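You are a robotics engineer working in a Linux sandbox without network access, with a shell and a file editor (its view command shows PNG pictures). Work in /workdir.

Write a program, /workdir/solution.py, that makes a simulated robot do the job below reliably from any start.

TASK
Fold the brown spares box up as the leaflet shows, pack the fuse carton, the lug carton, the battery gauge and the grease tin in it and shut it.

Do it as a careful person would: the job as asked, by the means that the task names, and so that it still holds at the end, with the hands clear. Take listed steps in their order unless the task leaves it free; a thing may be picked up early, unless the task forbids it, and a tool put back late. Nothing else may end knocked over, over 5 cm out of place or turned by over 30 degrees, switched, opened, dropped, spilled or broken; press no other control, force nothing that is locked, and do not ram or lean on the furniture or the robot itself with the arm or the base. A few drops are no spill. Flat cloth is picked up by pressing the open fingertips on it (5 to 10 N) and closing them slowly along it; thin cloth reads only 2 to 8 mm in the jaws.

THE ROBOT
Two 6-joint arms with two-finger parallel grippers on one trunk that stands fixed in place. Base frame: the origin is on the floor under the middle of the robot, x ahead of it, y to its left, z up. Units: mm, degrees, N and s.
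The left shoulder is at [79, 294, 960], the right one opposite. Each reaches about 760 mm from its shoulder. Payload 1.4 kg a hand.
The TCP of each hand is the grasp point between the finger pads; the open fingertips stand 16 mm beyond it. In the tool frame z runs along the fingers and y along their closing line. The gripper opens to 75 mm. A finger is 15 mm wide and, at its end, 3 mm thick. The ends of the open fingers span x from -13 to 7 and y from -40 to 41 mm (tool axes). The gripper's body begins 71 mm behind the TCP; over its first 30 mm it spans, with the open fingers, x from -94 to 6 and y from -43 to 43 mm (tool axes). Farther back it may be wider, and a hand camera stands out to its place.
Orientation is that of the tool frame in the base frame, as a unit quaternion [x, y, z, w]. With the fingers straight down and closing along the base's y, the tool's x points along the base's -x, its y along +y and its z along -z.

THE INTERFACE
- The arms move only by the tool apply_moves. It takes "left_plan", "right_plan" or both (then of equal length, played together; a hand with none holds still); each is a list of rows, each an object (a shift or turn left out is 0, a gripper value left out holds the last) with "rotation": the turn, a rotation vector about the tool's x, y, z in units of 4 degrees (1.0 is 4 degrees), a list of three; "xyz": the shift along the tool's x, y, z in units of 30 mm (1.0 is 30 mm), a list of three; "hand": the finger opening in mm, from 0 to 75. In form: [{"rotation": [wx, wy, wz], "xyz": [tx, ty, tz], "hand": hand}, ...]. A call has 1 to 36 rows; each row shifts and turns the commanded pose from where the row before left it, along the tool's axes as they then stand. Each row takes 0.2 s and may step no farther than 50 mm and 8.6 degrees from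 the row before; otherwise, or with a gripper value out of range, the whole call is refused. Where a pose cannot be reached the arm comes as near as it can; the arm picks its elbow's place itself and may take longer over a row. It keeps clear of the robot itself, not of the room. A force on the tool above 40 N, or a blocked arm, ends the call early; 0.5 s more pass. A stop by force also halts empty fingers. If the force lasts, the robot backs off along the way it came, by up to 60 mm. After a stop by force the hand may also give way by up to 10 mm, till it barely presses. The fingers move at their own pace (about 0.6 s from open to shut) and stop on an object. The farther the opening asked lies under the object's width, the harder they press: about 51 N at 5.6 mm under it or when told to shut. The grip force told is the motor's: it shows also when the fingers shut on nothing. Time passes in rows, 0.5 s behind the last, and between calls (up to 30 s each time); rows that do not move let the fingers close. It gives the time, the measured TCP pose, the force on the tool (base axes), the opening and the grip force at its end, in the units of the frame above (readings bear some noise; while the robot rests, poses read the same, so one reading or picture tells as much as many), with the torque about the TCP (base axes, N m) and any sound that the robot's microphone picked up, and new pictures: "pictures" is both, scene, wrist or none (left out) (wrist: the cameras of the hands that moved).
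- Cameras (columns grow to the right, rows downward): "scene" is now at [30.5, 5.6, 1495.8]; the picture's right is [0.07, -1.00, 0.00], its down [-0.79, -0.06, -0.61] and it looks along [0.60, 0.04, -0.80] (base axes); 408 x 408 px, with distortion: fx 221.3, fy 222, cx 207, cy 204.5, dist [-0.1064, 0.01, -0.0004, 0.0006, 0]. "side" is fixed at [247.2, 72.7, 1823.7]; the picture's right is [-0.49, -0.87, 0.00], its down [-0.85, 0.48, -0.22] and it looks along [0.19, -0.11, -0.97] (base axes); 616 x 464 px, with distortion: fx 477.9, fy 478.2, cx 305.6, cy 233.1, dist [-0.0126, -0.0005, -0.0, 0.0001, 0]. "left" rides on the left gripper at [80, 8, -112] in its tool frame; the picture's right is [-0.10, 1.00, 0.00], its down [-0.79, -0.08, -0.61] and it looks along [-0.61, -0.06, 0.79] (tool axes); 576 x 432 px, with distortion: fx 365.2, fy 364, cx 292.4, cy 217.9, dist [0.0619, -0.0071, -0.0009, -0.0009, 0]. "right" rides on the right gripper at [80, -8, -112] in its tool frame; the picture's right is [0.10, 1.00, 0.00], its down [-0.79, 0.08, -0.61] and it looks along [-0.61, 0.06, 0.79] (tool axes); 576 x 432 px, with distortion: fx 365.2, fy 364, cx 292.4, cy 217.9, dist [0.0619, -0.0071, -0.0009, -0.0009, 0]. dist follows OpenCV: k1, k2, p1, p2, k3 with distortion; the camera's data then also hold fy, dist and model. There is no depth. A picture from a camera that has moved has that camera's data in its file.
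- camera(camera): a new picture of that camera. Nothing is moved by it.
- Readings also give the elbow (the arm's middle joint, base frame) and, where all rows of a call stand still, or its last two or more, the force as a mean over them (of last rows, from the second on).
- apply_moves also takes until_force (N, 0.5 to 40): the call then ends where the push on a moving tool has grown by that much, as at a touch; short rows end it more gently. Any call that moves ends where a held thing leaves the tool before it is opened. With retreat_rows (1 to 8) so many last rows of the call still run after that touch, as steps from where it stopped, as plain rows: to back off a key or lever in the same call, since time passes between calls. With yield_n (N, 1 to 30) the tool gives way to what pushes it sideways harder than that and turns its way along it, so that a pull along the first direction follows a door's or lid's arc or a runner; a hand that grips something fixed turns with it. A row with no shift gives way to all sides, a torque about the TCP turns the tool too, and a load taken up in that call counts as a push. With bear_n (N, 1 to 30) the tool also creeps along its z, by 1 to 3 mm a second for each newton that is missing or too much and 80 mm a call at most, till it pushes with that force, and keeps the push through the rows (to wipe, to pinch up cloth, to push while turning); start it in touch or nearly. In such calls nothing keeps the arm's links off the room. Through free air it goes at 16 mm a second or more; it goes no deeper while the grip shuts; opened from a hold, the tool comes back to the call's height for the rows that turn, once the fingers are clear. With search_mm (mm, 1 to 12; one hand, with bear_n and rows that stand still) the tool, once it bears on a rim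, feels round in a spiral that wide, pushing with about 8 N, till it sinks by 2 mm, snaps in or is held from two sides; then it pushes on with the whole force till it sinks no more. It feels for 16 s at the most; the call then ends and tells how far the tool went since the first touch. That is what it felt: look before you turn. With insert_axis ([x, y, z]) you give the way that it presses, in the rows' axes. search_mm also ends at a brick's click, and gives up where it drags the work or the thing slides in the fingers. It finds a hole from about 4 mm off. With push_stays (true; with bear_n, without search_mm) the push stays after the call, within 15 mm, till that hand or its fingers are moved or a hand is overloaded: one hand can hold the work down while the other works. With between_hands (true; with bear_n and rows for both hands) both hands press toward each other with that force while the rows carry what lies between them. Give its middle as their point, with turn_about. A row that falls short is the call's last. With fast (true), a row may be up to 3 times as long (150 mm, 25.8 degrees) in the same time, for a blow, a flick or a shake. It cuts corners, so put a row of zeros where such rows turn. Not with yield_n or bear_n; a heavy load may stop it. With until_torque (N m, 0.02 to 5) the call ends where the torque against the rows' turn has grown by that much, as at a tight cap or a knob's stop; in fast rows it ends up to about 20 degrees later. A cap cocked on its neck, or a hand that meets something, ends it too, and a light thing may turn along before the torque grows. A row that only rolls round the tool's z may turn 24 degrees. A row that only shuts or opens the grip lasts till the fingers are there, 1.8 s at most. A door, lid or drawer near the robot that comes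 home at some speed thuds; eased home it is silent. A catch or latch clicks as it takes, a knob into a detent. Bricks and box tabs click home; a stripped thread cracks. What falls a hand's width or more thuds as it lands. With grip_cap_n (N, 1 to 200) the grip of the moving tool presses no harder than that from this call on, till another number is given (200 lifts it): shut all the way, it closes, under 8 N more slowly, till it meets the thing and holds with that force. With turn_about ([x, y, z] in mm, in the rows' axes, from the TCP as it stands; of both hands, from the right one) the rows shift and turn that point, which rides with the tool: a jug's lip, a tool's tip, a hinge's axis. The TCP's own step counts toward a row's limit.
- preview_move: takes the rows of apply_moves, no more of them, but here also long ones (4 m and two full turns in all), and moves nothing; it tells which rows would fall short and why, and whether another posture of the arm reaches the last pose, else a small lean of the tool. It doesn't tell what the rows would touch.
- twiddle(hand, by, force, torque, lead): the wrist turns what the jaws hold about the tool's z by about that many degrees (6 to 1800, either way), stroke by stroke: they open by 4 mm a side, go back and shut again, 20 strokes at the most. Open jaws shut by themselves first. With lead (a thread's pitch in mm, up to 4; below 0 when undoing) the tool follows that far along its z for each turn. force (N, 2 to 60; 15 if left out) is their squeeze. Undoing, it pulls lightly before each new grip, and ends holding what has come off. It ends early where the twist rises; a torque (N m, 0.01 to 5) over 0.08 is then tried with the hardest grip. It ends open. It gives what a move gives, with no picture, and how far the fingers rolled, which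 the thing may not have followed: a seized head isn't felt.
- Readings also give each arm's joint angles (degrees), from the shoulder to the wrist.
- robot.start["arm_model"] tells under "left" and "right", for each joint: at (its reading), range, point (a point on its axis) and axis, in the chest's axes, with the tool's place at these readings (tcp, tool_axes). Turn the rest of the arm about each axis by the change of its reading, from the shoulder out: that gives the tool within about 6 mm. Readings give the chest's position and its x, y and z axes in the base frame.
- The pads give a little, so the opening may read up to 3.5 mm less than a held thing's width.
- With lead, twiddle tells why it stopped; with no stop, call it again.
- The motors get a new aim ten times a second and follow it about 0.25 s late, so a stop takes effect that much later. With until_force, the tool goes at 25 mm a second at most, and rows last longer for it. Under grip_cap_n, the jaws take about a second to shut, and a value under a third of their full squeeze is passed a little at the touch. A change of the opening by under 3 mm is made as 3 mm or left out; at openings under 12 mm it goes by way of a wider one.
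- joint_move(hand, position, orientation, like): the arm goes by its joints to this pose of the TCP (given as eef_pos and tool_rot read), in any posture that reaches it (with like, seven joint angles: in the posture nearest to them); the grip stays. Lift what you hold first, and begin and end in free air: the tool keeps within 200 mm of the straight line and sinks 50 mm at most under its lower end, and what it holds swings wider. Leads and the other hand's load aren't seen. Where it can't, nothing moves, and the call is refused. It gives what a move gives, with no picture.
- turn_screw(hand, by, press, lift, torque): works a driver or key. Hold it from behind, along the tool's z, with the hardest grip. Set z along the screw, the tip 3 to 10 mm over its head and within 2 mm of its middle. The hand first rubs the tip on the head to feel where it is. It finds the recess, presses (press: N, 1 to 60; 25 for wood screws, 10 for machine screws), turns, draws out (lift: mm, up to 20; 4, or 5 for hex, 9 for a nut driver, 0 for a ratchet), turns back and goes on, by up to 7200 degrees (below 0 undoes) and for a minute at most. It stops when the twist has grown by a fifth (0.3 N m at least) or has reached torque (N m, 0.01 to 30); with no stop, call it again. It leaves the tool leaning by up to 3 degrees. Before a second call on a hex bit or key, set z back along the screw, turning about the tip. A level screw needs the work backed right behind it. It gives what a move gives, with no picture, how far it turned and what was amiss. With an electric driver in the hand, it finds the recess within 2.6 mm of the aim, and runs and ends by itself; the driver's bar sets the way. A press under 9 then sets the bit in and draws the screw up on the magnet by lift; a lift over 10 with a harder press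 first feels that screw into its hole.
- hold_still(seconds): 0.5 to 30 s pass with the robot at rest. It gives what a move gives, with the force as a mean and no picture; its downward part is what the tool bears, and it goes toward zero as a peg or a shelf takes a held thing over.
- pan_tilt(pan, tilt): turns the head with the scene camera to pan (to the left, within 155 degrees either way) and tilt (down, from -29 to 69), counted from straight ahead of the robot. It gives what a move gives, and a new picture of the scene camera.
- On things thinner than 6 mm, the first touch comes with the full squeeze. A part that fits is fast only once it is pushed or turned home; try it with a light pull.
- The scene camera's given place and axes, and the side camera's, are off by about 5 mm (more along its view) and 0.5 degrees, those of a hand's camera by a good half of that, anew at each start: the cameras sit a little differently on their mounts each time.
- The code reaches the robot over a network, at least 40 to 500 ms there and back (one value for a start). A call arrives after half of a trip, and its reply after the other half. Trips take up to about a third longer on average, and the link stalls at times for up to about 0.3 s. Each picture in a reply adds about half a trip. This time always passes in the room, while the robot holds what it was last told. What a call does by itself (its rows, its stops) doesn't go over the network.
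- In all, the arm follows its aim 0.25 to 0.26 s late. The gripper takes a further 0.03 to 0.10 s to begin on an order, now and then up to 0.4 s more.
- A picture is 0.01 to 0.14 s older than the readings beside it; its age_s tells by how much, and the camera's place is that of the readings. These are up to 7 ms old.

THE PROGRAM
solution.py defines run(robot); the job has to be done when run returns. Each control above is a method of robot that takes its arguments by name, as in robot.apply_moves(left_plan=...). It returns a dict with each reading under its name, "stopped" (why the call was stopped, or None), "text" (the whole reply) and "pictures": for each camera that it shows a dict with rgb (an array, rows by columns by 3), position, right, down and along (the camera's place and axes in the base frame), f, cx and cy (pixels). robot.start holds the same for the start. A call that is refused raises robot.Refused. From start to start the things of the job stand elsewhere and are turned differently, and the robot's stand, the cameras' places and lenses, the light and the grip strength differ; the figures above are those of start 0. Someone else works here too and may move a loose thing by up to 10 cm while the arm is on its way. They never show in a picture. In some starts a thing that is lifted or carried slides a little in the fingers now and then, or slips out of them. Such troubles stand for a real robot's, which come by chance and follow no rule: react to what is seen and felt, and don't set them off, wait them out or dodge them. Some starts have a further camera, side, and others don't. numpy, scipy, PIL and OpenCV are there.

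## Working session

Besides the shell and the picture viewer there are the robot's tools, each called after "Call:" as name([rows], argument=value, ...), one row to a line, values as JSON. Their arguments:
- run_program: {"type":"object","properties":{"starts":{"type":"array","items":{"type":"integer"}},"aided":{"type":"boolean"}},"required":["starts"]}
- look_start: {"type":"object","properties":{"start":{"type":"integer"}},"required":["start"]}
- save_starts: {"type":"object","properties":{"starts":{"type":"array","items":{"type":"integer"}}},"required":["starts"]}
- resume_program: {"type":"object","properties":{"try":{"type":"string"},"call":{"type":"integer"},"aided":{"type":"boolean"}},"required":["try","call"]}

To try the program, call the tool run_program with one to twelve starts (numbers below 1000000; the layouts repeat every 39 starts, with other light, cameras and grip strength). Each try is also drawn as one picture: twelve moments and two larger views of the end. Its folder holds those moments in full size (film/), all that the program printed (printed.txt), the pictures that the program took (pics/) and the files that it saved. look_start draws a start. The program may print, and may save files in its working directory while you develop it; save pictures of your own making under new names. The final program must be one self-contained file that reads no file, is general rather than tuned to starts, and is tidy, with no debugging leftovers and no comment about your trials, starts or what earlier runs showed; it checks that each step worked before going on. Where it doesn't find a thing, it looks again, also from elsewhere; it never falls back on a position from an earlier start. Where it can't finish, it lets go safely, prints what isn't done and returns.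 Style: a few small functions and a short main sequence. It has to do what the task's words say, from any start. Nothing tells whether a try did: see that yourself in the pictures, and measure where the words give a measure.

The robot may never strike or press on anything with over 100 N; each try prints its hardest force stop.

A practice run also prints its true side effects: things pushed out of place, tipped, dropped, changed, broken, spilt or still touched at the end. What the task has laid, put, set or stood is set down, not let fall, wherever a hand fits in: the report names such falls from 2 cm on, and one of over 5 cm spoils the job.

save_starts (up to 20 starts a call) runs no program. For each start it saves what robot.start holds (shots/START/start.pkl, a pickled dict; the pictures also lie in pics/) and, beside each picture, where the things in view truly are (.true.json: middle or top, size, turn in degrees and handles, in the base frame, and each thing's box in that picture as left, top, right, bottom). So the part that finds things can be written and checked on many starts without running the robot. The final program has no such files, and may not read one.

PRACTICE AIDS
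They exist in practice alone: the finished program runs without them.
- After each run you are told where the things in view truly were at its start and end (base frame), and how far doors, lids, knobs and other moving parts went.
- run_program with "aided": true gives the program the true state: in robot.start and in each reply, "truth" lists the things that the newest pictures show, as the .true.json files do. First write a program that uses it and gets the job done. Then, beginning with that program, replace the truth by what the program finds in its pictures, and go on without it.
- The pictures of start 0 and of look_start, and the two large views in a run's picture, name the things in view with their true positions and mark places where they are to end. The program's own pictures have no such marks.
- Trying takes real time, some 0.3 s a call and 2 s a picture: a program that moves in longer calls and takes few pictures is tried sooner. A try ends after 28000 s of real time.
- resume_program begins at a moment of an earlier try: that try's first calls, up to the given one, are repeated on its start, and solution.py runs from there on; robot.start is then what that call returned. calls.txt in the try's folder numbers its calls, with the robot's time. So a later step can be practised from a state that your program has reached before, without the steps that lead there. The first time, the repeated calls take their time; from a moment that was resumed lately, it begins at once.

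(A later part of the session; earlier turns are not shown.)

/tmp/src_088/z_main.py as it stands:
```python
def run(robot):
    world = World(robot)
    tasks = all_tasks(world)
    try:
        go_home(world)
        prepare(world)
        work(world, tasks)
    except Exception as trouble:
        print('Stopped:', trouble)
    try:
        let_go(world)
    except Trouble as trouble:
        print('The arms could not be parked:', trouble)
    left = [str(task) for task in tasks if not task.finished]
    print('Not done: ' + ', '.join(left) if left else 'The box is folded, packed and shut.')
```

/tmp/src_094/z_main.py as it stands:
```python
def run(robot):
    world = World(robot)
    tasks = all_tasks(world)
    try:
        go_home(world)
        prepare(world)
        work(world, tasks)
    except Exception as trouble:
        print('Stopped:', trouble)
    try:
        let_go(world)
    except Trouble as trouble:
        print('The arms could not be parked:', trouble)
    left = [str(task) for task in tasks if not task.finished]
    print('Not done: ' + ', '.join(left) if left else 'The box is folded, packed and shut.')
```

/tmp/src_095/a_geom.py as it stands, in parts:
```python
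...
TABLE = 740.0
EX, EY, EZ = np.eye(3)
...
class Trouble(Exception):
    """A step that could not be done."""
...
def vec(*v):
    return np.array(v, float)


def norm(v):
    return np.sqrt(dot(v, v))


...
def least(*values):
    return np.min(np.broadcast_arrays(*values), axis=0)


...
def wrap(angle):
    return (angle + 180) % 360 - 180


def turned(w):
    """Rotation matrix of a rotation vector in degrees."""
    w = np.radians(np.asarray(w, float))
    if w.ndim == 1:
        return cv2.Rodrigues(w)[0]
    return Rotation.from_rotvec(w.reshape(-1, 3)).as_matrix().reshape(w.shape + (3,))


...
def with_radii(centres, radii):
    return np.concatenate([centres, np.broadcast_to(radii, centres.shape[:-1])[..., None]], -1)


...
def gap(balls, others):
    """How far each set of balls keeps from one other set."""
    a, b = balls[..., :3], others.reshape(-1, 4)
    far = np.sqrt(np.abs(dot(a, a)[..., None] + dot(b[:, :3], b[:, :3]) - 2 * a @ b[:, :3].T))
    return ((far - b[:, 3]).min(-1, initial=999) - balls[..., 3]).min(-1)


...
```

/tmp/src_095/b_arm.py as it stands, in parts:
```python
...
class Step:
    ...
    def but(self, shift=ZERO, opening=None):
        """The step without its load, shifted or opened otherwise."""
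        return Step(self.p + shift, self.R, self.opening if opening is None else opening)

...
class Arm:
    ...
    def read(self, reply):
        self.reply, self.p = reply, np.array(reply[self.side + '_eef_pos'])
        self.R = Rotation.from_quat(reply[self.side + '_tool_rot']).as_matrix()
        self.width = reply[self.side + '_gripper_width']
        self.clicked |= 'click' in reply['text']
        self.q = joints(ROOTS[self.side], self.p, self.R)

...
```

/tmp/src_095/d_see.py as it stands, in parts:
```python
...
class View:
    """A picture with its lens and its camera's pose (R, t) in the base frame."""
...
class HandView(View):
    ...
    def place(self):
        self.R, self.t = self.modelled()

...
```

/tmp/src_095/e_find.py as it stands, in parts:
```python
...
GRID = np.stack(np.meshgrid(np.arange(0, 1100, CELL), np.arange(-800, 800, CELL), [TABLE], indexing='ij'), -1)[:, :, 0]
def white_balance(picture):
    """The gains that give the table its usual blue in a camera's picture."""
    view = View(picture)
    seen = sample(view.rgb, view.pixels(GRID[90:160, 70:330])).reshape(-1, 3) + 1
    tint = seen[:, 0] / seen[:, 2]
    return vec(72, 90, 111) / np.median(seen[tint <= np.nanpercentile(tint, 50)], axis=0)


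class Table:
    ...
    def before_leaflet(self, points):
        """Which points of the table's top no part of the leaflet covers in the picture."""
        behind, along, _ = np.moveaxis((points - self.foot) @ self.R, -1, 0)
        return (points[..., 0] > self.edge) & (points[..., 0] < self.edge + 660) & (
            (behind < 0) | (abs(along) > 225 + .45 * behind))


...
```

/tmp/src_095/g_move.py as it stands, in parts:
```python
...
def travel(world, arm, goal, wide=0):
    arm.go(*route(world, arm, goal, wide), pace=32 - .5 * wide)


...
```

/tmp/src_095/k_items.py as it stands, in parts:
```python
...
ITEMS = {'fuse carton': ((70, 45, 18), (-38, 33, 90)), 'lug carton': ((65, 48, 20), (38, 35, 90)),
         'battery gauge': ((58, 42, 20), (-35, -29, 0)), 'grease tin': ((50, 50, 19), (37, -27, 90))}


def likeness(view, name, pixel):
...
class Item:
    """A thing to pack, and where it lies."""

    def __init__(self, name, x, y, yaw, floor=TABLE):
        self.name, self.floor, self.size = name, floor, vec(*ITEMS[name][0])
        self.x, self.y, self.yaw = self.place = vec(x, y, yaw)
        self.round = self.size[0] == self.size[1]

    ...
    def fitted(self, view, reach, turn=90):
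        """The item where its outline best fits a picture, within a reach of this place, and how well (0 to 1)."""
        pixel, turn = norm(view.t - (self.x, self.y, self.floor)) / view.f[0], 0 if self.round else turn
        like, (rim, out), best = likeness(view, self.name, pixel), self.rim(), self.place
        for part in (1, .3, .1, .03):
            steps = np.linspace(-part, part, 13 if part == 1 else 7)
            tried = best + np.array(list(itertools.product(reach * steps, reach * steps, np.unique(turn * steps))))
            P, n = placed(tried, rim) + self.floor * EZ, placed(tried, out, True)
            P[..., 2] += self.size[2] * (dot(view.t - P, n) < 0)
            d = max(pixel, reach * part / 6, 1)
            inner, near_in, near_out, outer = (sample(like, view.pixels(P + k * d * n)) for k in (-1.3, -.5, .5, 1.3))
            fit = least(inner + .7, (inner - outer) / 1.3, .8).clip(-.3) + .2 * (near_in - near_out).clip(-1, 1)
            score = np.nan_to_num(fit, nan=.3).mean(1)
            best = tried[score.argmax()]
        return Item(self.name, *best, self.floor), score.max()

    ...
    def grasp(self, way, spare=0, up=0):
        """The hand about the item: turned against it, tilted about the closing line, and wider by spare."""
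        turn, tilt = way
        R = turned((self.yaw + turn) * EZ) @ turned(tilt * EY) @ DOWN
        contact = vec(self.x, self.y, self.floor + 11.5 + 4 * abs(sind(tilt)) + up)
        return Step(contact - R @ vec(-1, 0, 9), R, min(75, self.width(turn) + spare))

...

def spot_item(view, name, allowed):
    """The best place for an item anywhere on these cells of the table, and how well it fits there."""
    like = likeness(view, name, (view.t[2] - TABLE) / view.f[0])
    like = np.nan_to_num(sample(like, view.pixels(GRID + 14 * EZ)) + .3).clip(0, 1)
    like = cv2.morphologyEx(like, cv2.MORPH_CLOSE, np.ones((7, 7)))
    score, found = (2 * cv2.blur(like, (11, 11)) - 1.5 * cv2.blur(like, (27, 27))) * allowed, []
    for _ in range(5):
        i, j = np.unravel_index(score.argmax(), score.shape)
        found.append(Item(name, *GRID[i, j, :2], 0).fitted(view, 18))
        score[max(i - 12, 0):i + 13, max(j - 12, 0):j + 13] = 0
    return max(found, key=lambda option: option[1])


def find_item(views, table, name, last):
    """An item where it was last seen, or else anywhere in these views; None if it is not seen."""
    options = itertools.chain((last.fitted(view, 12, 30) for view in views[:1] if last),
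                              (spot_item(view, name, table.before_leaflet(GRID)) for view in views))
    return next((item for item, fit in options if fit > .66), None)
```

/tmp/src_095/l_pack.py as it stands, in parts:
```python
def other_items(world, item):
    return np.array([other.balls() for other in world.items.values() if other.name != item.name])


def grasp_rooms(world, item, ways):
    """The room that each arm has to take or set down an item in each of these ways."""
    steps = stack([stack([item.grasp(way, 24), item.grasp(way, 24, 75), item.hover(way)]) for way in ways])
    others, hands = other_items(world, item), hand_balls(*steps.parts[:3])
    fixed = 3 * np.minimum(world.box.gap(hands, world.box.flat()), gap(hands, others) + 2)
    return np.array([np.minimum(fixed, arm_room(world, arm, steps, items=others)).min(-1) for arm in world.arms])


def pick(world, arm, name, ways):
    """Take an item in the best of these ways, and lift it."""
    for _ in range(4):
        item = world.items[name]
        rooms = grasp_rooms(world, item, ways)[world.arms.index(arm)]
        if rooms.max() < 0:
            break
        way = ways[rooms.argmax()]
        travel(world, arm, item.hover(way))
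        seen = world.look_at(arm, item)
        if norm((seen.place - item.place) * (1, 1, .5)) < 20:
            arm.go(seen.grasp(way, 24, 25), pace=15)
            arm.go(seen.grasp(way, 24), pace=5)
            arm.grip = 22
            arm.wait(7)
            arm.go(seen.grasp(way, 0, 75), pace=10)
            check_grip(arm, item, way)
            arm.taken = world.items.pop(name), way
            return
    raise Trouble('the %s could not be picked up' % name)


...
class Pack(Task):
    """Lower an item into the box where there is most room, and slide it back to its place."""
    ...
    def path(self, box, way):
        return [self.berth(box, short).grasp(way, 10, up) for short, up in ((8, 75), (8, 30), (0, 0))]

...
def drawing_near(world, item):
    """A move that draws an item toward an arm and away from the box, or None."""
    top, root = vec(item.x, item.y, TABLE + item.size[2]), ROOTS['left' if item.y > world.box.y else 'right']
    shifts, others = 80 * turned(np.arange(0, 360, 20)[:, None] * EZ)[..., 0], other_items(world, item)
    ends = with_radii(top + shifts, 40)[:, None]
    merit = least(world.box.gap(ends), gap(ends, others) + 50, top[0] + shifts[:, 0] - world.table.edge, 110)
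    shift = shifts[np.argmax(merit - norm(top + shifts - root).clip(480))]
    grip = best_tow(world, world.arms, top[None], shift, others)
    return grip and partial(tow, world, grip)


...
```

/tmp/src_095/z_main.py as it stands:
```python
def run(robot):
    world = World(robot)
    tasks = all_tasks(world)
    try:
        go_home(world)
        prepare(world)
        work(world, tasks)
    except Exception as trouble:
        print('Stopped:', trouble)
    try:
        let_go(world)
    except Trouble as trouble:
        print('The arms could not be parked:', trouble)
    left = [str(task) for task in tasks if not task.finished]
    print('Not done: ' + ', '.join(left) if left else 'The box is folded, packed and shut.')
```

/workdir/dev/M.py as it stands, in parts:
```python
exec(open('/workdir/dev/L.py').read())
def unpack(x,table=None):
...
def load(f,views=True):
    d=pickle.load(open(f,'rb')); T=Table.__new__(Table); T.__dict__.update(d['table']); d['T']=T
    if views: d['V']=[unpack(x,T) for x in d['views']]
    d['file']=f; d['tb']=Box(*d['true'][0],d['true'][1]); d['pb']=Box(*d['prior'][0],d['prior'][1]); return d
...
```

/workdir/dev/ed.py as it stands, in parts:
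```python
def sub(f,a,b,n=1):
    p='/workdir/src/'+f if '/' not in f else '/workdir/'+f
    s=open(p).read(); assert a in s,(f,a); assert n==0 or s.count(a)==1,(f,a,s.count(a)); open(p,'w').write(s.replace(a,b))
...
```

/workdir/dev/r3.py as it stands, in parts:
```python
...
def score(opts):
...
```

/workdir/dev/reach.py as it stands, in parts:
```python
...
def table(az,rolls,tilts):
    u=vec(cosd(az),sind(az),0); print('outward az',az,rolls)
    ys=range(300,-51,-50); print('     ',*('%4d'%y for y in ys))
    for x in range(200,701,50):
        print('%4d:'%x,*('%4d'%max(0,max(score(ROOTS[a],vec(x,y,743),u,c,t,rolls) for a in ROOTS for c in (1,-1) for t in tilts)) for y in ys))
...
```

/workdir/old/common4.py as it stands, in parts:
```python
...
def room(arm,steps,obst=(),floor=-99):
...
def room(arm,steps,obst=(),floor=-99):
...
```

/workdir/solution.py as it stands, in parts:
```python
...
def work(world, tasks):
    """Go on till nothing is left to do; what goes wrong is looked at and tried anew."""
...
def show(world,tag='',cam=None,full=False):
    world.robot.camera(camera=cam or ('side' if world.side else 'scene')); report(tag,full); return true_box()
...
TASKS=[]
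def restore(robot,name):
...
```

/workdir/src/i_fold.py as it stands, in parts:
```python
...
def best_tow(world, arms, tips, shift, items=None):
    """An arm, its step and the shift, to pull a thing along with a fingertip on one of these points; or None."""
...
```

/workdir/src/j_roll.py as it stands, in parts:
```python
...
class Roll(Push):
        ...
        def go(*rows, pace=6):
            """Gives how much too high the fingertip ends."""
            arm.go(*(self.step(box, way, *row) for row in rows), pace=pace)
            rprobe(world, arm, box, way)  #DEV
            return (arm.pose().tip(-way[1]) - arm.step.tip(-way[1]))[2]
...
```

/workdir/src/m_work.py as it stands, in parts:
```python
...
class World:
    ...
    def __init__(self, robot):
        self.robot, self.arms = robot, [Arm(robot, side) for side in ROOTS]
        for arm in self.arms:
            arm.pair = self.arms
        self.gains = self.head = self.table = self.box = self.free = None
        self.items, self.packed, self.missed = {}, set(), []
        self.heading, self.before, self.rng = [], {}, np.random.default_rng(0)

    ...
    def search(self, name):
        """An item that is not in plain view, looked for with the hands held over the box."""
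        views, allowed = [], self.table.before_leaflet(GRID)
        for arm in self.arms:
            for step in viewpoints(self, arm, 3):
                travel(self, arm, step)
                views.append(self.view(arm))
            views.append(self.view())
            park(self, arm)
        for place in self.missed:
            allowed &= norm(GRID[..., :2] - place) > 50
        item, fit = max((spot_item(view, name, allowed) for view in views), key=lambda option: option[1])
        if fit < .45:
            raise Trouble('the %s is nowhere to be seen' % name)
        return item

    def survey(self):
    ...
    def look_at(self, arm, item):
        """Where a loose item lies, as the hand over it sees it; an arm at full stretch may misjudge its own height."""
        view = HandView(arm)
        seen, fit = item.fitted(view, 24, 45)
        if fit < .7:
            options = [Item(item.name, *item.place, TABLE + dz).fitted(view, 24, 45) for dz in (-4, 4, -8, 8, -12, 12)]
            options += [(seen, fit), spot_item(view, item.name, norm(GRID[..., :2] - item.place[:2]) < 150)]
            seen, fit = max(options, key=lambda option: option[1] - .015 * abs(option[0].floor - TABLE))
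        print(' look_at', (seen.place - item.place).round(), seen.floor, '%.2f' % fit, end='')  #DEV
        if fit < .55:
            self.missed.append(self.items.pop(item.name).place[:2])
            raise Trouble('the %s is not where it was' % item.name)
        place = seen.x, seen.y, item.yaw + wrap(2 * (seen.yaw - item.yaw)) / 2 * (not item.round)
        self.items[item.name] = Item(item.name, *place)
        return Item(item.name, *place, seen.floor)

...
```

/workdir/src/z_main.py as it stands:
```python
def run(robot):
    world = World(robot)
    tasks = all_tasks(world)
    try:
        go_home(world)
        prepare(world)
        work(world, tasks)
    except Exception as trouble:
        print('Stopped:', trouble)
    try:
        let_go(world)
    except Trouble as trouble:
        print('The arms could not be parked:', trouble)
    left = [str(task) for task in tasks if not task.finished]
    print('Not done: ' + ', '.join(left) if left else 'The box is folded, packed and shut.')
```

```bash
cd /workdir; cat src/a_geom.py src/b_arm.py
```

```text
import itertools
import re
from contextlib import suppress
from copy import copy
from functools import partial

import cv2
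import numpy as np
from scipy.optimize import least_squares
from scipy.sparse.csgraph import dijkstra
from scipy.spatial.transform import Rotation

# ---------------------------------------------------------------- geometry

TABLE = 740.0
EX, EY, EZ = np.eye(3)
ZERO = np.zeros(3)
DOWN = np.diag([-1.0, 1.0, -1.0])


class Trouble(Exception):
    """A step that could not be done."""


class Blocked(Trouble):
    """A move that an arm could not make."""


def vec(*v):
    return np.array(v, float)


def norm(v):
    return np.sqrt(dot(v, v))


def unit(v):
    return v / (norm(v)[..., None] + 1e-12)


def dot(a, b):
    return np.einsum('...i,...i->...', a, b)


def cross(a, b):
    return a[..., (1, 2, 0)] * b[..., (2, 0, 1)] - a[..., (2, 0, 1)] * b[..., (1, 2, 0)]


def apply(R, v):
    return dot(R, np.asarray(v)[..., None, :])


def least(*values):
    return np.min(np.broadcast_arrays(*values), axis=0)


def sind(a):
    return np.sin(np.radians(a))


def cosd(a):
    return np.cos(np.radians(a))


def wrap(angle):
    return (angle + 180) % 360 - 180


def turned(w):
    """Rotation matrix of a rotation vector in degrees."""
    w = np.radians(np.asarray(w, float))
    if w.ndim == 1:
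        return cv2.Rodrigues(w)[0]
    return Rotation.from_rotvec(w.reshape(-1, 3)).as_matrix().reshape(w.shape + (3,))


def turn_of(R):
    return np.degrees(Rotation.from_matrix(R).as_rotvec())


def frame(z, x):
    z = unit(np.asarray(z, float))
    x = unit(x - np.dot(x, z) * z)
    return np.c_[x, cross(z, x), z]


# ---------------------------------------------------------------- arm model
# Joints: yaw, shoulder, elbow, wrist pitch, wrist yaw, roll (degrees, alike for both arms).
# These functions also take whole arrays of poses.

UPPER, FORE, CRANK = 263.9, 252.2, 13.8
LOWEST, HIGHEST = vec(-110, -60, 22, -88, -88, -118), vec(110, 118, 172, 88, 88, 118)
STIFFNESS = np.radians(vec(80, 80, 80, 10, 10, 10))
FRICTION = vec(.25, .83, .58, .43, .47, .4)
MASSES = np.triu(np.tile(vec(0, 1.47, .98, .47, .4, .65), (6, 1)))


def chain(root, q):
    """TCP place and axes, and each joint's place and axis."""
    yaw, lift, elbow, pitch, swing, roll = (q[..., i, None] for i in range(6))
    out, n = cosd(yaw) * EX + sind(yaw) * EY, cosd(yaw) * EY - sind(yaw) * EX
    upper, fore, d = (sind(a) * out + cosd(a) * EZ for a in (lift, lift + elbow - CRANK, lift + elbow + pitch))
    points = root + np.stack([0 * d, 20 * out, UPPER * upper, FORE * fore, 74 * d, 0 * d], -2).cumsum(-2)
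    z, x0 = cosd(swing) * d + sind(swing) * n, cross(n, d)
    x = cosd(roll) * x0 + sind(roll) * cross(z, x0)
    return (points[..., 4, :] + 166 * z + 44.5 * x, np.stack([x, cross(z, x), z], -1), points,
            np.stack([EZ + 0 * n, n, n, n, -x0, z], -2))


def joints(root, p, R):
    """Joint angles for a TCP pose; out of reach, the elbow's angle goes on below its limit."""
    x, z = R[..., 0], R[..., 2]
    w = p - 44.5 * x - 166 * z - root
    out = unit(w * (1, 1, 0))
    n = cross(EZ, out)
    d = unit(z - dot(z, n)[..., None] * n)
    r, h, x0 = dot(w - 74 * d, out) - 20, w[..., 2] - 74 * d[..., 2], cross(n, d)
    bend = (r * r + h * h - UPPER ** 2 - FORE ** 2) / (2 * UPPER * FORE)
    elbow = np.arccos(np.clip(bend, -1, 1)) - np.clip(bend - 1, 0, 1)
    lift = np.arctan2(r, h) - np.arctan2(FORE * np.sin(elbow), UPPER + FORE * np.cos(elbow))
    pitch = np.arctan2(dot(d, out), d[..., 2]) % (2 * np.pi)
    q = [np.arctan2(out[..., 1], out[..., 0]), lift, elbow, pitch - lift - elbow,
         np.arcsin(np.clip(dot(z, n), -1, 1)), np.arctan2(dot(x, cross(z, x0)), dot(x, x0))]
    return np.degrees(np.stack(q, -1)) + vec(0, 0, CRANK, -CRANK, 0, 0)


def joint_margin(q):
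    return (np.minimum(q - LOWEST, HIGHEST - q) * vec(1, 1, .6, 1, 1, 1)).min(-1)


def weight_torque(links):
    _, R, P, axes = links
    centres = np.concatenate([P[..., :1, :], (P[..., 1:4, :] + P[..., 2:5, :]) / 2,
                              P[..., 4:, :] + vec(10, 75)[:, None] * R[..., None, :, 2]], -2)
    return 9.81e-3 * cross(MASSES @ centres - MASSES.sum(1)[:, None] * P, axes)[..., 2]


def finger_balls():
    """One finger as balls (x, y outward from its pad, z, radius) in the tool frame."""
    balls = []
    for z, x0, x1, thick in ((13, -2, 3, 3), (0, -10, 3, 5), (-15, -19, 2, 8), (-32, -32, 0, 13),
                             (-48, -52, -2, 18), (-64, -84, -4, 22)):
        for x in np.linspace(x0, x1, max(2, int((x1 - x0) / 12) + 1)):
            r = thick * (1 - .6 * (x1 - x) / (x1 - x0 + 20)) / 2
            balls.append((x, r, z, r + 1))
    return np.array(balls)


FINGERS = np.vstack([finger_balls(), finger_balls() * vec(1, -1, 1, 1)])
PALM = np.array([(x, y, -82, 15) for x in (-82, -57, -32, -7) for y in (-32, 0, 32)]
                + [(-44.5, 0, z, 31) for z in (-110, -135, -160)]
                + [(80, 0, -112, 22), (50, 0, -114, 9), (25, 0, -115, 9), (0, 0, -116, 9), (-85, 0, -112, 20)])
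HAND = np.vstack([FINGERS, PALM])
HAND_OUTLINE = np.array([(3, 2, 13, 3), (3, -2, 13, 3), (-82, 32, -82, 15), (-82, -32, -82, 15), (-7, 32, -82, 15),
                         (-7, -32, -82, 15), (80, 0, -112, 22)])


def with_radii(centres, radii):
    return np.concatenate([centres, np.broadcast_to(radii, centres.shape[:-1])[..., None]], -1)


def hand_balls(p, R, opening, hand=HAND):
    spread = (np.sign(hand[:, 1]) * (hand[:, 2] > -70))[:, None] * EY * np.asarray(opening)[..., None, None] / 2
    return with_radii(p[..., None, :] + (hand[:, :3] + spread) @ np.swapaxes(R, -1, -2), hand[:, 3])


def arm_balls(links, opening, hand=HAND):
    """The hand, wrist and forearm as balls (x, y, z, radius)."""
    p, R, P, axes = links
    elbow, pitch, swing, m = P[..., 2, :], P[..., 3, :], P[..., 4, :], axes[..., 4, :]
    rest = [swing, swing + 40 * m, swing + 55 * m, pitch + 35 * m + (swing - pitch) / 3]
    rest += [pitch + (elbow - pitch) * t for t in ((0, .2, .4, .6, .8, 1) if hand is HAND else (0,))]
    radii = [33, 33, 32, 28, 38, 46, 46, 52, 64, 72][:len(rest)]
    return np.concatenate([hand_balls(p, R, opening, hand), with_radii(np.stack(rest, -2), radii)], -2)


def gap(balls, others):
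    """How far each set of balls keeps from one other set."""
    a, b = balls[..., :3], others.reshape(-1, 4)
    far = np.sqrt(np.abs(dot(a, a)[..., None] + dot(b[:, :3], b[:, :3]) - 2 * a @ b[:, :3].T))
    return ((far - b[:, 3]).min(-1, initial=999) - balls[..., 3]).min(-1)


def trunk_gap(balls):
    ahead, over = np.maximum(balls[..., 0] - 160, 0), np.maximum(abs(balls[..., 2] - 875) - 25, 0)
    return (np.hypot(ahead, over) - balls[..., 3]).min(-1)
# ---------------------------------------------------------------- arm control

TIP = vec(3, 0, 16)
FLEX = vec(0, .06, .2, .26, .25, .25)
BACKLASH = vec(.13, .07, .02, .05, .04, .07)
ROOTS = {'left': vec(60, 300, 960), 'right': vec(60, -300, 960)}
PARKED = {'left': vec(26, 1, 92, 79, -28, 64), 'right': vec(-26, 1, 92, 79, 28, -64)}
STILL = dict(xyz=[0, 0, 0])


class Step:
    """A true tool pose with its opening, and the force and moment (N m) that the tool is to exert there."""

    def __init__(self, p, R, opening, force=ZERO, moment=ZERO):
        self.p, self.R, self.opening, self.force, self.moment = self.parts = p, R, opening, force, moment

    def __getitem__(self, index):
        return Step(*(part[index] for part in self.parts))

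    def tip(self, finger=0):
        """The end of one finger (-1 or 1 along the tool's y), or the middle between them."""
        return self.p + self.R @ (TIP + finger * (self.opening / 2 + HALF) * EY)

    def but(self, shift=ZERO, opening=None):
        """The step without its load, shifted or opened otherwise."""
        return Step(self.p + shift, self.R, self.opening if opening is None else opening)

    def back(self, distance):
        """The step without its load, drawn back along the fingers."""
        return self.but(-distance * self.R[..., 2])

    def pushing(self, force, at=None, moment=ZERO):
        lever = ((self.tip() if at is None else at) - self.p) / 1000
        return Step(self.p, self.R, self.opening, self.force + force, self.moment + moment + cross(lever, force))


def stack(steps):
    return Step(*(np.array(part, float) for part in zip(*(step.parts for step in steps))))


def with_tip(point, R, opening, finger=0):
    return Step(point - Step(ZERO, R, opening).tip(finger), R, opening)


class Arm:
    """One arm, driven in true poses: its joint offsets, give and friction are allowed for."""

    def __init__(self, robot, side):
        self.robot, self.side, self.root = robot, side, ROOTS[side]
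        self.offset, self.flex, self.mount = np.zeros(6), FLEX.copy(), np.zeros(6)
        self.droop, self.slack, self.clicked, self.taken = np.zeros(6), np.zeros(6), False, None
        self.home = Step(*chain(self.root, PARKED[side])[:2], 75)
        self.parked = self.balls(self.home, HAND_OUTLINE)[2:]
        self.read(robot.start)
        self.rebase()
        self.told, self.grip, self.gains, self.creep = min(self.width, 75.0), 0, 1, 0
        view = View(robot.start['pictures'][side])
        self.camera = self.R.T @ view.R, self.R.T @ (view.t - self.p)

    def read(self, reply):
        self.reply, self.p = reply, np.array(reply[self.side + '_eef_pos'])
        self.R = Rotation.from_quat(reply[self.side + '_tool_rot']).as_matrix()
        self.width = reply[self.side + '_gripper_width']
        self.clicked |= 'click' in reply['text']
        self.q = joints(ROOTS[self.side], self.p, self.R)

    def rebase(self):
        """Carry on from the measured pose, as the robot does after a stop."""
        self.sent, self.aim, self.wish, self.torque = (self.p, self.R), self.q, self.q, np.zeros(6)
        self.step = self.pose()

    def aim_at(self, p, R):
        """Tell the robot a pose outright, so that its aim and ours are in step."""
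        with suppress(self.robot.Refused):
            self.read(self.robot.joint_move(hand=self.side, position=p.tolist(), like=self.reply[self.side + '_joint angles'],
                                            orientation=Rotation.from_matrix(R).as_quat().tolist()))

    def joint_error(self, q, torque, slack):
        load = weight_torque(chain(ZERO, q)) - .55 * torque
        return self.offset + self.flex * load + .07 * np.tanh(load / .1) - BACKLASH * slack

    def pose(self):
        return Step(*chain(self.root, self.q + self.joint_error(self.q, self.torque, self.slack))[:2], self.width)

    def angles(self, step):
        return joints(self.root, step.p, step.R)

    def load(self, step):
        p, _, points, axes = chain(self.root, self.angles(step))
        return dot(axes, cross(p[..., None, :] - points, step.force[..., None, :]) / 1000 + step.moment[..., None, :])

    def aims(self, step):
        """The joint angles that the motors are told for a step."""
        q, torque = self.angles(step), self.load(step)
        return q - self.joint_error(q, torque, 0) + torque / STIFFNESS

    def balls(self, step, hand=HAND):
        return arm_balls(chain(self.root, self.angles(step)), step.opening, hand)

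    def aimed_balls(self, step):
        """Where the robot believes that it is sending the arm."""
        return arm_balls(chain(ROOTS[self.side], self.aims(step)), step.opening)

    def rows(self, q, torque, opening, fast):
        """Rows that bring the true joint angles to q while the joints exert this torque."""
        wish = q - self.joint_error(q, torque, 0)
        aim = wish + torque / STIFFNESS
        self.slack = np.clip(self.slack + (aim - self.aim) / .1, -1, 1)
        self.aim, self.torque, self.wish = aim, torque, wish + BACKLASH * self.slack
        told = np.clip(aim + (FRICTION + BACKLASH) * self.slack - self.droop, LOWEST + .5, HIGHEST - .5)
        (p0, R0), (p, R) = self.sent, chain(ROOTS[self.side], told)[:2]
        self.sent, w = (p, R), turn_of(R0.T @ R)
        if self.grip:
            self.told = 0.0
        elif abs(opening - self.told) >= 3.05:
            self.told = float(np.clip(opening, 0, 75))
        n = int(max(norm(p - p0) / 48, norm(w) / 8.4) / (3 if fast else 1)) + 1
        return [dict(xyz=((R0 @ turned(w * i / n)).T @ (p - p0) / n / 30).tolist(), rotation=(w / n / 4).tolist(),
                     hand=self.told) for i in range(n)]

    def plan(self, step, pace):
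        """Rows along a straight line to a step; pace is in mm a row."""
        a, self.step, rows = self.step, step, []
        w, t0, t1 = turn_of(step.R @ a.R.T), self.torque, self.load(step)
        n = int(max(norm(step.tip() - a.tip()), 4.5 * norm(w), 3 * abs(t1 - t0).max()) / pace) + 1
        for s in np.arange(1, n + 1) / n:
            between = with_tip(a.tip() + s * (step.tip() - a.tip()), turned(s * w) @ a.R, 0)
            rows += self.rows(self.angles(between), t0 + s * (t1 - t0), a.opening + s * (step.opening - a.opening), pace > 48)
        return rows

    def go(self, *steps, pace=12):
        play({self: steps}, pace)

    def wait(self, rows=4):
        self.go(*[self.step] * rows)


def send(plans, fast=False):
    """Play rows for one or both arms and let them come to rest; gives the row at which card left the jaws, if any."""
    robot, count = next(iter(plans)).robot, max(map(len, plans.values())) + 2
    for i in range(0, count, 36):
        n = min(36, count - i)
        rows = {arm.side + '_plan': (r[i:i + n] + [STILL] * n)[:n] for arm, r in plans.items()}
        try:
            reply = robot.apply_moves(pictures='none', grip_cap_n=max(arm.grip for arm in plans) or 200, fast=fast, **rows)
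            ended = reply['stopped'] or 'out of reach' in reply['text'] and 'out of reach'
        except robot.Refused as refusal:
            reply, ended = robot.hold_still(seconds=.5), str(refusal)
        for arm in next(iter(plans)).pair:
            arm.read(reply)
            if ended:
                arm.rebase()
                if not reply['stopped']:
                    arm.aim_at(*arm.sent)
        slipped = ended and re.search(r'row (\d+).*left the tool', ended)
        if slipped:
            return i + int(slipped[1])
        if ended:
            raise Blocked('a move was cut short: ' + ended)


def play(paths, pace=12):
    """Move arms through their steps, in time with each other."""
    for _ in range(3):
        plans, ends = {arm: [] for arm in paths}, []
        for steps in zip(*paths.values()):
            for arm, step in zip(paths, steps):
                plans[arm] += arm.plan(step, pace)
            ends.append(max(map(len, plans.values())))
            for rows in plans.values():
                rows += [STILL] * (ends[-1] - len(rows))
        held = {other: other.step for other in arm.pair if other not in paths}
        stop = send(plans, pace > 48)
        if not stop:
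            return
        for other, step in held.items():
            send({other: other.plan(step, 6)})
        paths = {arm: steps[np.searchsorted(ends[:-1], stop):] for arm, steps in paths.items()}
```

```bash
cd /workdir; cp -r src /tmp/src_096; python3 - <<'E'
import sys; sys.path.insert(0,'/workdir/dev')
from ed import *
sub('k_items.py',"""'grease tin': ((50, 50, 19), (37, -27, 90))}
""","""'grease tin': ((50, 50, 19), (37, -27, 90))}
FLAT, ON_EDGE = [0, 1, 2], ([0, 2, 1], [1, 2, 0])
""")
sub('k_items.py',"""    def __init__(self, name, x, y, yaw, floor=TABLE):
        self.name, self.floor, self.size = name, floor, vec(*ITEMS[name][0])
""","""    def __init__(self, name, x, y, yaw, floor=TABLE, stance=FLAT):
        self.name, self.floor, self.stance, self.size = name, floor, stance, vec(*ITEMS[name][0])[stance]
""")
sub('k_items.py',"return Item(self.name, *best, self.floor), score.max()","return Item(self.name, *best, self.floor, self.stance), score.max() - .15 * (self.stance != FLAT)")
sub('k_items.py','''def spot_item(view, name, allowed):
    """The best place for an item anywhere on these cells of the table, and how well it fits there."""''','''def spot_item(view, name, allowed, stances=(FLAT, *ON_EDGE)):
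    """The best place for an item anywhere on these cells of the table, and how well it fits there."""''')
sub('k_items.py',"found.append(Item(name, *GRID[i, j, :2], 0).fitted(view, 18))","found += [Item(name, *GRID[i, j, :2], 0, TABLE, stance).fitted(view, 18) for stance in stances]")
sub('k_items.py',"(spot_item(view, name, table.before_leaflet(GRID)) for view in views))","(spot_item(view, name, table.before_leaflet(GRID), [FLAT]) for view in views))")
sub('m_work.py',"""            options += [(seen, fit), spot_item(""","""            options += [Item(item.name, *item.place, TABLE, stance).fitted(view, 42) for stance in ON_EDGE]
            options += [(seen, fit), spot_item(""")
sub('m_work.py',"""        place = seen.x, seen.y, item.yaw + wrap(2 * (seen.yaw - item.yaw)) / 2 * (not item.round)
        self.items[item.name] = Item(item.name, *place)
        return Item(item.name, *place, seen.floor)""","""        place = seen.x, seen.y, item.yaw + wrap(2 * (seen.yaw - item.yaw)) / 2 * (not seen.round)
        self.items[item.name] = Item(item.name, *place)
        return Item(item.name, *place, seen.floor, seen.stance)""")
sub('m_work.py',"""        if fit < .45:
            raise Trouble('the %s is nowhere to be seen' % name)
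        return item
""","""        if fit < .45:
            raise Trouble('the %s is nowhere to be seen' % name)
        return Item(name, *item.place)
""")
sub('m_work.py',"seen.floor, '%.2f' % fit, end='')  #DEV","seen.floor, '%.2f' % fit, *seen.stance * (seen.stance != FLAT), end='')  #DEV")
sub('l_pack.py','''def pick(world, arm, name, ways):''','''def room_beside(world, item, shifts):
    """The room that an item has after each of these shifts."""
    ends = with_radii(vec(item.x, item.y, TABLE + 20) + shifts, 40)[:, None]
    return least(world.box.gap(ends), gap(ends, other_items(world, item)) + 50, ends[:, 0, 0] - world.table.edge, 110)


def lay_flat(world, arm, item):
    """Tip an item that stands on its edge to the side where there is more room."""
    ways = list(itertools.product((0, 180), Pack.TILTS))
    step = item.grasp(ways[grasp_rooms(world, item, ways)[world.arms.index(arm)].argmax()], 75, item.size[2] - 18)
    pushes = np.outer((55, -55), step.R[:, 1])
    push = pushes[room_beside(world, item, pushes).argmax()]
    travel(world, arm, step.but(50 * EZ))
    arm.go(step, step.but(push), step.but(push + 50 * EZ), pace=6)
    world.items[item.name] = Item(item.name, *(item.place + .6 * push + 90 * (item.stance[0] > 0) * EZ))


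def pick(world, arm, name, ways):''')
sub('l_pack.py',"""        if norm((seen.place - item.place) * (1, 1, .5)) < 20:""","""        if seen.stance != FLAT:
            lay_flat(world, arm, seen)
        elif norm((seen.place - item.place) * (1, 1, .5)) < 20:""")
sub('l_pack.py',"""    shifts, others = 80 * turned(np.arange(0, 360, 20)[:, None] * EZ)[..., 0], other_items(world, item)
    ends = with_radii(top + shifts, 40)[:, None]
    merit = least(world.box.gap(ends), gap(ends, others) + 50, top[0] + shifts[:, 0] - world.table.edge, 110)
    shift = shifts[np.argmax(merit - norm(top + shifts - root).clip(480))]
    grip = best_tow(world, world.arms, top[None], shift, others)
""","""    shifts = 80 * turned(np.arange(0, 360, 20)[:, None] * EZ)[..., 0]
    shift = shifts[np.argmax(room_beside(world, item, shifts) - norm(top + shifts - root).clip(480))]
    grip = best_tow(world, world.arms, top[None], shift, other_items(world, item))
""")
E
cat dev/M.py | head -40; sed -n 1,80p src/d_see.py; cat dev/o1.py | head -30
```

```text
exec(open('/workdir/dev/L.py').read())
def unpack(x,table=None):
    pic=dict(x['pic']); pic['rgb']=cv2.imdecode(pic['rgb'],1); v=View(pic,x['gains']); v.R,v.t=x['R'],x['t']; v.raw=pic['rgb']; v.gains=x['gains']; v.side=x['side']
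    m=np.unpackbits(x['hidden'])[:v.brown.size].reshape(v.brown.shape)>0; v.brown[m]=np.nan
    if not x['side']: v.rgb[m]=np.nan
    if table: v.table_edge=table.edge
    return v
def load(f,views=True):
    d=pickle.load(open(f,'rb')); T=Table.__new__(Table); T.__dict__.update(d['table']); d['T']=T
    if views: d['V']=[unpack(x,T) for x in d['views']]
    d['file']=f; d['tb']=Box(*d['true'][0],d['true'][1]); d['pb']=Box(*d['prior'][0],d['prior'][1]); return d
def surveys(pat): return [f for f in files(pat) if pickle.load(open(f,'rb'))['kind']=='survey']
def pict(v,box=None,k=1,crop=None):
    img=np.clip(v.raw*v.gains*1.3,0,255).astype(np.uint8); img[np.isnan(v.brown)]//=2; img=cv2.resize(img,None,fx=k,fy=k,interpolation=cv2.INTER_CUBIC)
    for b,c in zip(box or (),((0,255,0),(255,0,0))): draw(img,v,b,c,k)
    if crop:
        uv=v.pixels(box[0].corners())*k; c=((uv.min(0)+uv.max(0))/2).astype(int); u0=np.clip(c[0]-crop[0]//2,0,max(0,img.shape[1]-crop[0])); v0=np.clip(c[1]-crop[1]//2,0,max(0,img.shape[0]-crop[1])); img=img[v0:v0+crop[1],u0:u0+crop[0]]
    return img
SH={'inner':'iw','top':'wt','front':'fw',('front ear',1):'rfe',('front ear',-1):'lfe',('back ear',1):'rbe',('back ear',-1):'lbe',('side',1):'rs',('side',-1):'ls','back':'bw','lid':'lid','flap':'flap',('wing',1):'rw',('wing',-1):'lw','base':'base'}
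# ---------------------------------------------------------------- pictures

SEEN_TIP = vec(5.7, 2, 16)


def sample(image, uv):
    """The image at these pixel places; not a number outside it."""
    if not uv.size:
        return np.zeros(uv.shape[:-1])
    flat = uv.astype(np.float32).reshape(-1, uv.shape[-2], 2)
    parts = [cv2.remap(image, u[..., 0], u[..., 1], cv2.INTER_LINEAR, borderMode=cv2.BORDER_CONSTANT,
                       borderValue=(np.nan,) * 4) for u in np.array_split(flat, len(flat) // 30000 + 1)]
    return np.concatenate(parts).reshape(uv.shape[:-1] + image.shape[2:])


def shoot(robot, camera):
    return robot.camera(camera=camera)['pictures'][camera]


class View:
    """A picture with its lens and its camera's pose (R, t) in the base frame."""
    table_edge = -np.inf

    def __init__(self, picture, gains=1):
        self.f = vec(picture['f'], picture.get('fy', picture['f']))
        self.c = vec(picture['cx'], picture['cy'])
        self.dist = vec(*picture.get('dist', [0] * 5))
        u, _, v = np.linalg.svd(np.array([picture['right'], picture['down'], picture['along']], float).T)
        self.R, self.t = u @ v, vec(*picture['position'])
        self.rgb = cv2.GaussianBlur((picture['rgb'] * gains).astype(np.float32), (0, 0), .7)
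        self.brown = (self.rgb[..., 0] - self.rgb[..., 2]) / (self.rgb.sum(2) + 30)
        self.shade = np.log(self.rgb.sum(2) + 30)

    def lens(self, Y):
        z = np.maximum(Y[..., 2], 1)
        x, y = Y[..., 0] / z, Y[..., 1] / z
        r2 = np.minimum(x * x + y * y, 2.5)
        k1, k2, p1, p2, k3 = self.dist
        g = 1 + r2 * (k1 + r2 * (k2 + r2 * k3))
        return np.stack([x * g + 2 * p1 * x * y + p2 * (r2 + 2 * x * x),
                         y * g + p1 * (r2 + 2 * y * y) + 2 * p2 * x * y], -1) * self.f + self.c

    def pixels(self, X):
        return self.lens((X - self.t) @ self.R)

    def rays(self, uv):
        K = np.array([[self.f[0], 0, self.c[0]], [0, self.f[1], self.c[1]], [0, 0, 1]])
        n = cv2.undistortPointsIter(np.array(uv, float).reshape(-1, 1, 2), K, self.dist, None, None, (3, 30, 1e-9))
        return np.c_[n[:, 0], np.ones(len(n))] @ self.R.T

    def hide(self, balls):
        """Blank out what these balls cover."""
        depth, mask = (balls[:, :3] - self.t) @ self.R[:, 2], np.zeros(self.brown.shape, np.uint8)
        for (u, v), r, z in zip(self.pixels(balls[:, :3]), balls[:, 3], depth):
            if z > 40:
                cv2.circle(mask, (int(u), int(v)), int((1.2 * r + 10) * self.f[0] / z), 1, -1)
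        self.rgb[mask > 0] = self.brown[mask > 0] = np.nan


class HandView(View):
    """A new picture of an arm's own camera, with the fingers masked."""

    def __init__(self, arm):
        super().__init__(shoot(arm.robot, arm.side), arm.gains)
        R = self.R @ arm.camera[0].T
        self.q = joints(ROOTS[arm.side], self.t - R @ arm.camera[1], R)
        self.arm, self.torque, self.slack, self.width = arm, arm.torque, arm.slack, arm.width
        self.place()
        R, t = self.mounted()
        hand = np.zeros(self.brown.shape, np.uint8)
        finger = np.array([(8, -2, 18), (8, 5, 18), (-12, -2, 18), (-12, 5, 18), (8, -2, -70), (8, 30, -70),
                           (-90, -2, -70), (-90, 15, -70)]) + vec(0, self.width / 2, 0)
        for part in (finger, finger * vec(1, -1, 1), np.array(list(itertools.product((8, -94), (-70, 70), (-66, -90))))):
            cv2.fillConvexPoly(hand, cv2.convexHull(self.lens((part - t) @ R).astype(np.int32)), 1)
        self.brown[cv2.dilate(hand, np.ones((9, 9), np.uint8)) > 0] = np.nan

    def mounted(self):
        return turned(self.arm.mount[3:]) @ self.arm.camera[0], self.arm.camera[1] + self.arm.mount[:3]

    def modelled(self):
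# offline dry run of the planner on the saved layouts
exec(open('S.py').read()); import u,time
exec(open('common.py').read())
class Rb:
    def __init__(s,st): s.start={**st,'text':''}
SHAKE=None
def make(s):
    st=u.start(s); w=World(Rb(st)); pic=st['pictures']['scene']; v=View(pic,white_balance(pic))
    for a in w.arms:
        B=a.balls(a.pose()); B[-6:,3]=55; v.hide(B); a.step=a.home
        if SHAKE: a.root=ROOTS[a.side]+SHAKE.normal(size=3)*(13,6,2)-5*EX; a.offset=SHAKE.normal(size=6)*(.6,.6,.4,2.5,2,3)+(0,-.9,-.6,0,0,0)
    w.table=Table(v); tr=u.truth(s); tb=tr['brown spares box']; w.box=Box(*tb['centre'][:2],tb['yaw'])
    w.items={n:Item(n,*tr[n]['centre'][:2],tr[n]['yaw']) for n in ITEM_NAMES if n in tr}; return w
def effect(t,way,rng=np.random.default_rng(0)):
    if isinstance(t,Pinch): return {t.name:t.goal+5}
    if isinstance(t,Wall):
        return {t.name:rng.uniform(88,94),**({(e,t.name[1]):-30 for e in('front ear','back ear')} if t.name[0]=='side' else {})}
    if isinstance(t,Ear): return {t.name:rng.uniform(81,92)}
    if isinstance(t,Roll): return dict(front=90,top=81,inner=98)
    if isinstance(t,Lift): return dict(back=19,flap=46)
    if isinstance(t,Shut): return dict(back=88,lid=92,flap=87)
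    if isinstance(t,Raise): return dict(back=40,lid=7)
    t.world.packed.add(t.name); del t.world.items[t.name]; return {}
def free(w):
    g=GRID.reshape(-1,3); ok=(w.box.gap(with_radii(g,48)[:,None])>0)&(abs(g[:,1])<480)&(g[:,0]>np.where(abs(g[:,1])>350,max(400,w.table.edge+58),w.table.edge+58))&w.table.before_leaflet(g+60*EX)
    w.free=ok.reshape(GRID.shape[:2])
def towend(b,g):
    P=np.array([x[1].tip() for x in g]); Q=P+[x[2] for x in g]; d=0
    if len(g)>1: d=wrap(np.degrees(np.arctan2(*(Q[1]-Q[0])[1::-1])-np.arctan2(*(P[1]-P[0])[1::-1])))*.85
    return (Q.mean(0)+turned(d*EZ)@(b.t-P.mean(0)))*(1,1,0)+(b.yaw+d)*EZ
```

```bash
cd /workdir; python3 dev/build.py >/dev/null; cat dev/build.py; cd dev; cat > e1.py <<'E'
exec(open('M.py').read())
import json,time
def viewof(f):
    j=json.load(open(f[:-4]+'.json')); j['rgb']=cv2.imread(f)[...,::-1].copy(); return View(j,white_balance(j)*0+1)
for n in (740,750,767,782):
    v=viewof('/workdir/runs/096_start79/pics/%d_left.png'%n); ok=norm(GRID[...,:2]-(273,333))<150
    for name in ('fuse carton','lug carton'):
        for st in (FLAT,*ON_EDGE):
            t=time.time(); i,f=spot_item(v,name,ok,[st]); print(n,name,st,i.place.round(),'%.2f'%f,'%.1fs'%(time.time()-t))
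E
OMP_NUM_THREADS=1 python3 e1.py
```

```text
import glob,sys
parts=[open(f).read().strip('\n') for f in sorted(glob.glob('/workdir/src/[a-y]_*.py'))]
dev=len(sys.argv)>1
parts+=[open(f).read().strip('\n') for f in (['/workdir/dev/common.py',sys.argv[1]] if dev else ['/workdir/src/z_main.py'])]
text='\n\n\n'.join(parts)+'\n'
if dev: text=text.replace("print('Trying again:', trouble)","print(' again:', trouble, end='')")
else: text=''.join(l for l in text.splitlines(True) if '#DEV' not in l)
open('/workdir/solution.py','w').write(text)
740 fuse carton [0, 1, 2] [265. 354.  50.] 0.34 0.2s
740 fuse carton [0, 2, 1] [262. 328.  53.] 0.63 0.2s
740 fuse carton [1, 2, 0] [260. 321.  50.] 0.38 0.2s
740 lug carton [0, 1, 2] [343. 426. -43.] 0.60 0.2s
740 lug carton [0, 2, 1] [338. 422. -47.] 0.20 0.2s
740 lug carton [1, 2, 0] [344. 416. -45.] 0.20 0.2s
750 fuse carton [0, 1, 2] [ -26. -826. -129.] 0.30 0.2s
750 fuse carton [0, 2, 1] [263. 324.  50.] 0.24 0.2s
750 fuse carton [1, 2, 0] [ -26. -826. -129.] 0.15 0.2s
750 lug carton [0, 1, 2] [ -26. -826. -129.] 0.30 0.2s
750 lug carton [0, 2, 1] [353. 425. -61.] 0.19 0.2s
750 lug carton [1, 2, 0] [356. 417. -60.] 0.26 0.2s
767 fuse carton [0, 1, 2] [260. 297.  49.] 0.36 0.2s
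767 fuse carton [0, 2, 1] [266. 324.  54.] 0.65 0.2s
767 fuse carton [1, 2, 0] [273. 334.  55.] 0.37 0.2s
767 lug carton [0, 1, 2] [354. 438. -40.] 0.86 0.2s
767 lug carton [0, 2, 1] [330. 451. -42.] 0.39 0.2s
767 lug carton [1, 2, 0] [338. 451.  50.] 0.43 0.2s
782 fuse carton [0, 1, 2] [261. 297.  53.] 0.45 0.2s
782 fuse carton [0, 2, 1] [266. 324.  54.] 0.66 0.2s
782 fuse carton [1, 2, 0] [273. 334.  52.] 0.37 0.2s
782 lug carton [0, 1, 2] [352. 437. -40.] 0.87 0.2s
782 lug carton [0, 2, 1] [328. 450. -42.] 0.39 0.2s
782 lug carton [1, 2, 0] [336. 449.  50.] 0.45 0.2s
```

```bash
cd /workdir; sed -i 's/score.max() - .15 \* (self.stance/score.max() - .1 * (self.stance/' src/k_items.py; cat > dev/t37.py <<'E'
def trial(robot):
    w=restore(robot,'096s79_697'); count=[0]; w.auto=False
    def limited(world,move,f=note):
        f(world,move); count[0]+=1; assert count[0]<=7
    globals()['note']=limited
    work(w,TASKS); print(); show(w,'end',full=True)
E
python3 dev/build.py dev/t37.py; python3 -c "import ast;ast.parse(open('solution.py').read())"
```

```text
(no output)
```

Call:
resume_program(try="096_start79", call=697, aided=true)

```text
start 79: the program ran to its end; ended at 1929 s after 159 calls; force stops 0; side effects: none; picture: runs/097_start79/film.png
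truly, at the start (base frame, mm): brown spares box middle [319.0, 90.0, 741.0], turned 176.0 degrees; fuse carton middle [310.0, 348.0, 749.0], turned -131.0 degrees; brown spares box inside top [319.0, 89.0, 743.0], turned 176.0 degrees; lug carton middle [358.0, 444.0, 750.0], turned -39.0 degrees; battery gauge middle [385.0, -407.0, 750.0], turned -174.0 degrees; grease tin middle [508.0, -290.0, 749.0], turned -113.0 degrees; brown spares box front wall middle [326.0, 191.0, 741.0], turned to -0.0 degrees (shut 90.0, open 0.0); brown spares box lid middle [305.0, -105.0, 741.0], turned to 0.0 degrees (shut 90.0, open 0.0); brown spares box wall top middle [328.0, 218.0, 741.0], turned to -0.0 degrees (shut 90.0, open 0.0); brown spares box inner wall middle [330.0, 245.0, 741.0], turned to 0.0 degrees (shut 90.0, open 0.0); brown spares box back wall middle [311.0, -10.0, 741.0], turned to -0.0 degrees (shut 90.0, open 0.0); brown spares box left lid wing middle [414.0, -116.0, 741.0], turned to 0.0 degrees (shut 90.0, open 0.0); brown spares box lid flap middle [298.0, -196.0, 741.0], turned to 0.0 degrees (shut 90.0, open 0.0); brown spares box left front ear middle [446.0, 184.0, 741.0], turned to -0.0 degrees (shut 90.0, open 0.0); brown spares box right lid wing middle [194.0, -101.0, 741.0], turned to 0.0 degrees (shut 90.0, open 0.0); brown spares box right front ear middle [206.0, 201.0, 741.0], turned to -0.0 degrees (shut 90.0, open 0.0)
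truly, at the end (base frame, mm): brown spares box middle [320.0, 118.0, 741.0], turned -167.0 degrees; brown spares box inside top [321.0, 117.0, 743.0], turned -167.0 degrees; brown spares box wall top middle [304.0, 190.0, 790.0], turned to 80.7 degrees (shut 90.0, open 0.0); brown spares box front wall middle [303.0, 193.0, 766.0], turned to 89.5 degrees (shut 90.0, open 0.0); brown spares box inner wall middle [305.0, 186.0, 767.0], turned to 98.7 degrees (shut 90.0, open 0.0); brown spares box left side middle [414.0, 140.0, 766.0], turned to 89.7 degrees (shut 90.0, open 0.0); brown spares box lid middle [322.0, 111.0, 786.0], turned to 95.0 degrees (shut 90.0, open 0.0); brown spares box left lid wing middle [411.0, 134.0, 768.0], turned to 88.7 degrees (shut 90.0, open 0.0); brown spares box right side middle [226.0, 96.0, 766.0], turned to 90.1 degrees (shut 90.0, open 0.0); brown spares box back wall middle [338.0, 43.0, 766.0], turned to 87.6 degrees (shut 90.0, open 0.0)
truly, parts that move: brown spares box front wall turns from 90 (shut) to 0 (open) degrees: -0 at the start, -0.3 to 90.6 on the way, 89.5 at the end; brown spares box lid turns from 90 (shut) to 0 (open) degrees: 0 at the start, -0.6 to 95 on the way, 95 at the end; brown spares box wall top turns from 90 (shut) to 0 (open) degrees: -0 at the start, -0 to 98.2 on the way, 80.7 at the end; brown spares box inner wall turns from 90 (shut) to 0 (open) degrees: 0 at the start, -0.9 to 120 on the way, 98.7 at the end; brown spares box back wall turns from 90 (shut) to 0 (open) degrees: -0 at the start, -1.6 to 90.5 on the way, 87.6 at the end; brown spares box left lid wing turns from 90 (shut) to 0 (open) degrees: 0 at the start, 0 to 155 on the way, 88.7 at the end; brown spares box lid flap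 turns from 90 (shut) to 0 (open) degrees: 0 at the start, 0 to 99.1 on the way, 84.2 at the end; brown spares box left front ear turns from 90 (shut) to 0 (open) degrees: -0 at the start, -47 to 151.5 on the way, 89.6 at the end
```

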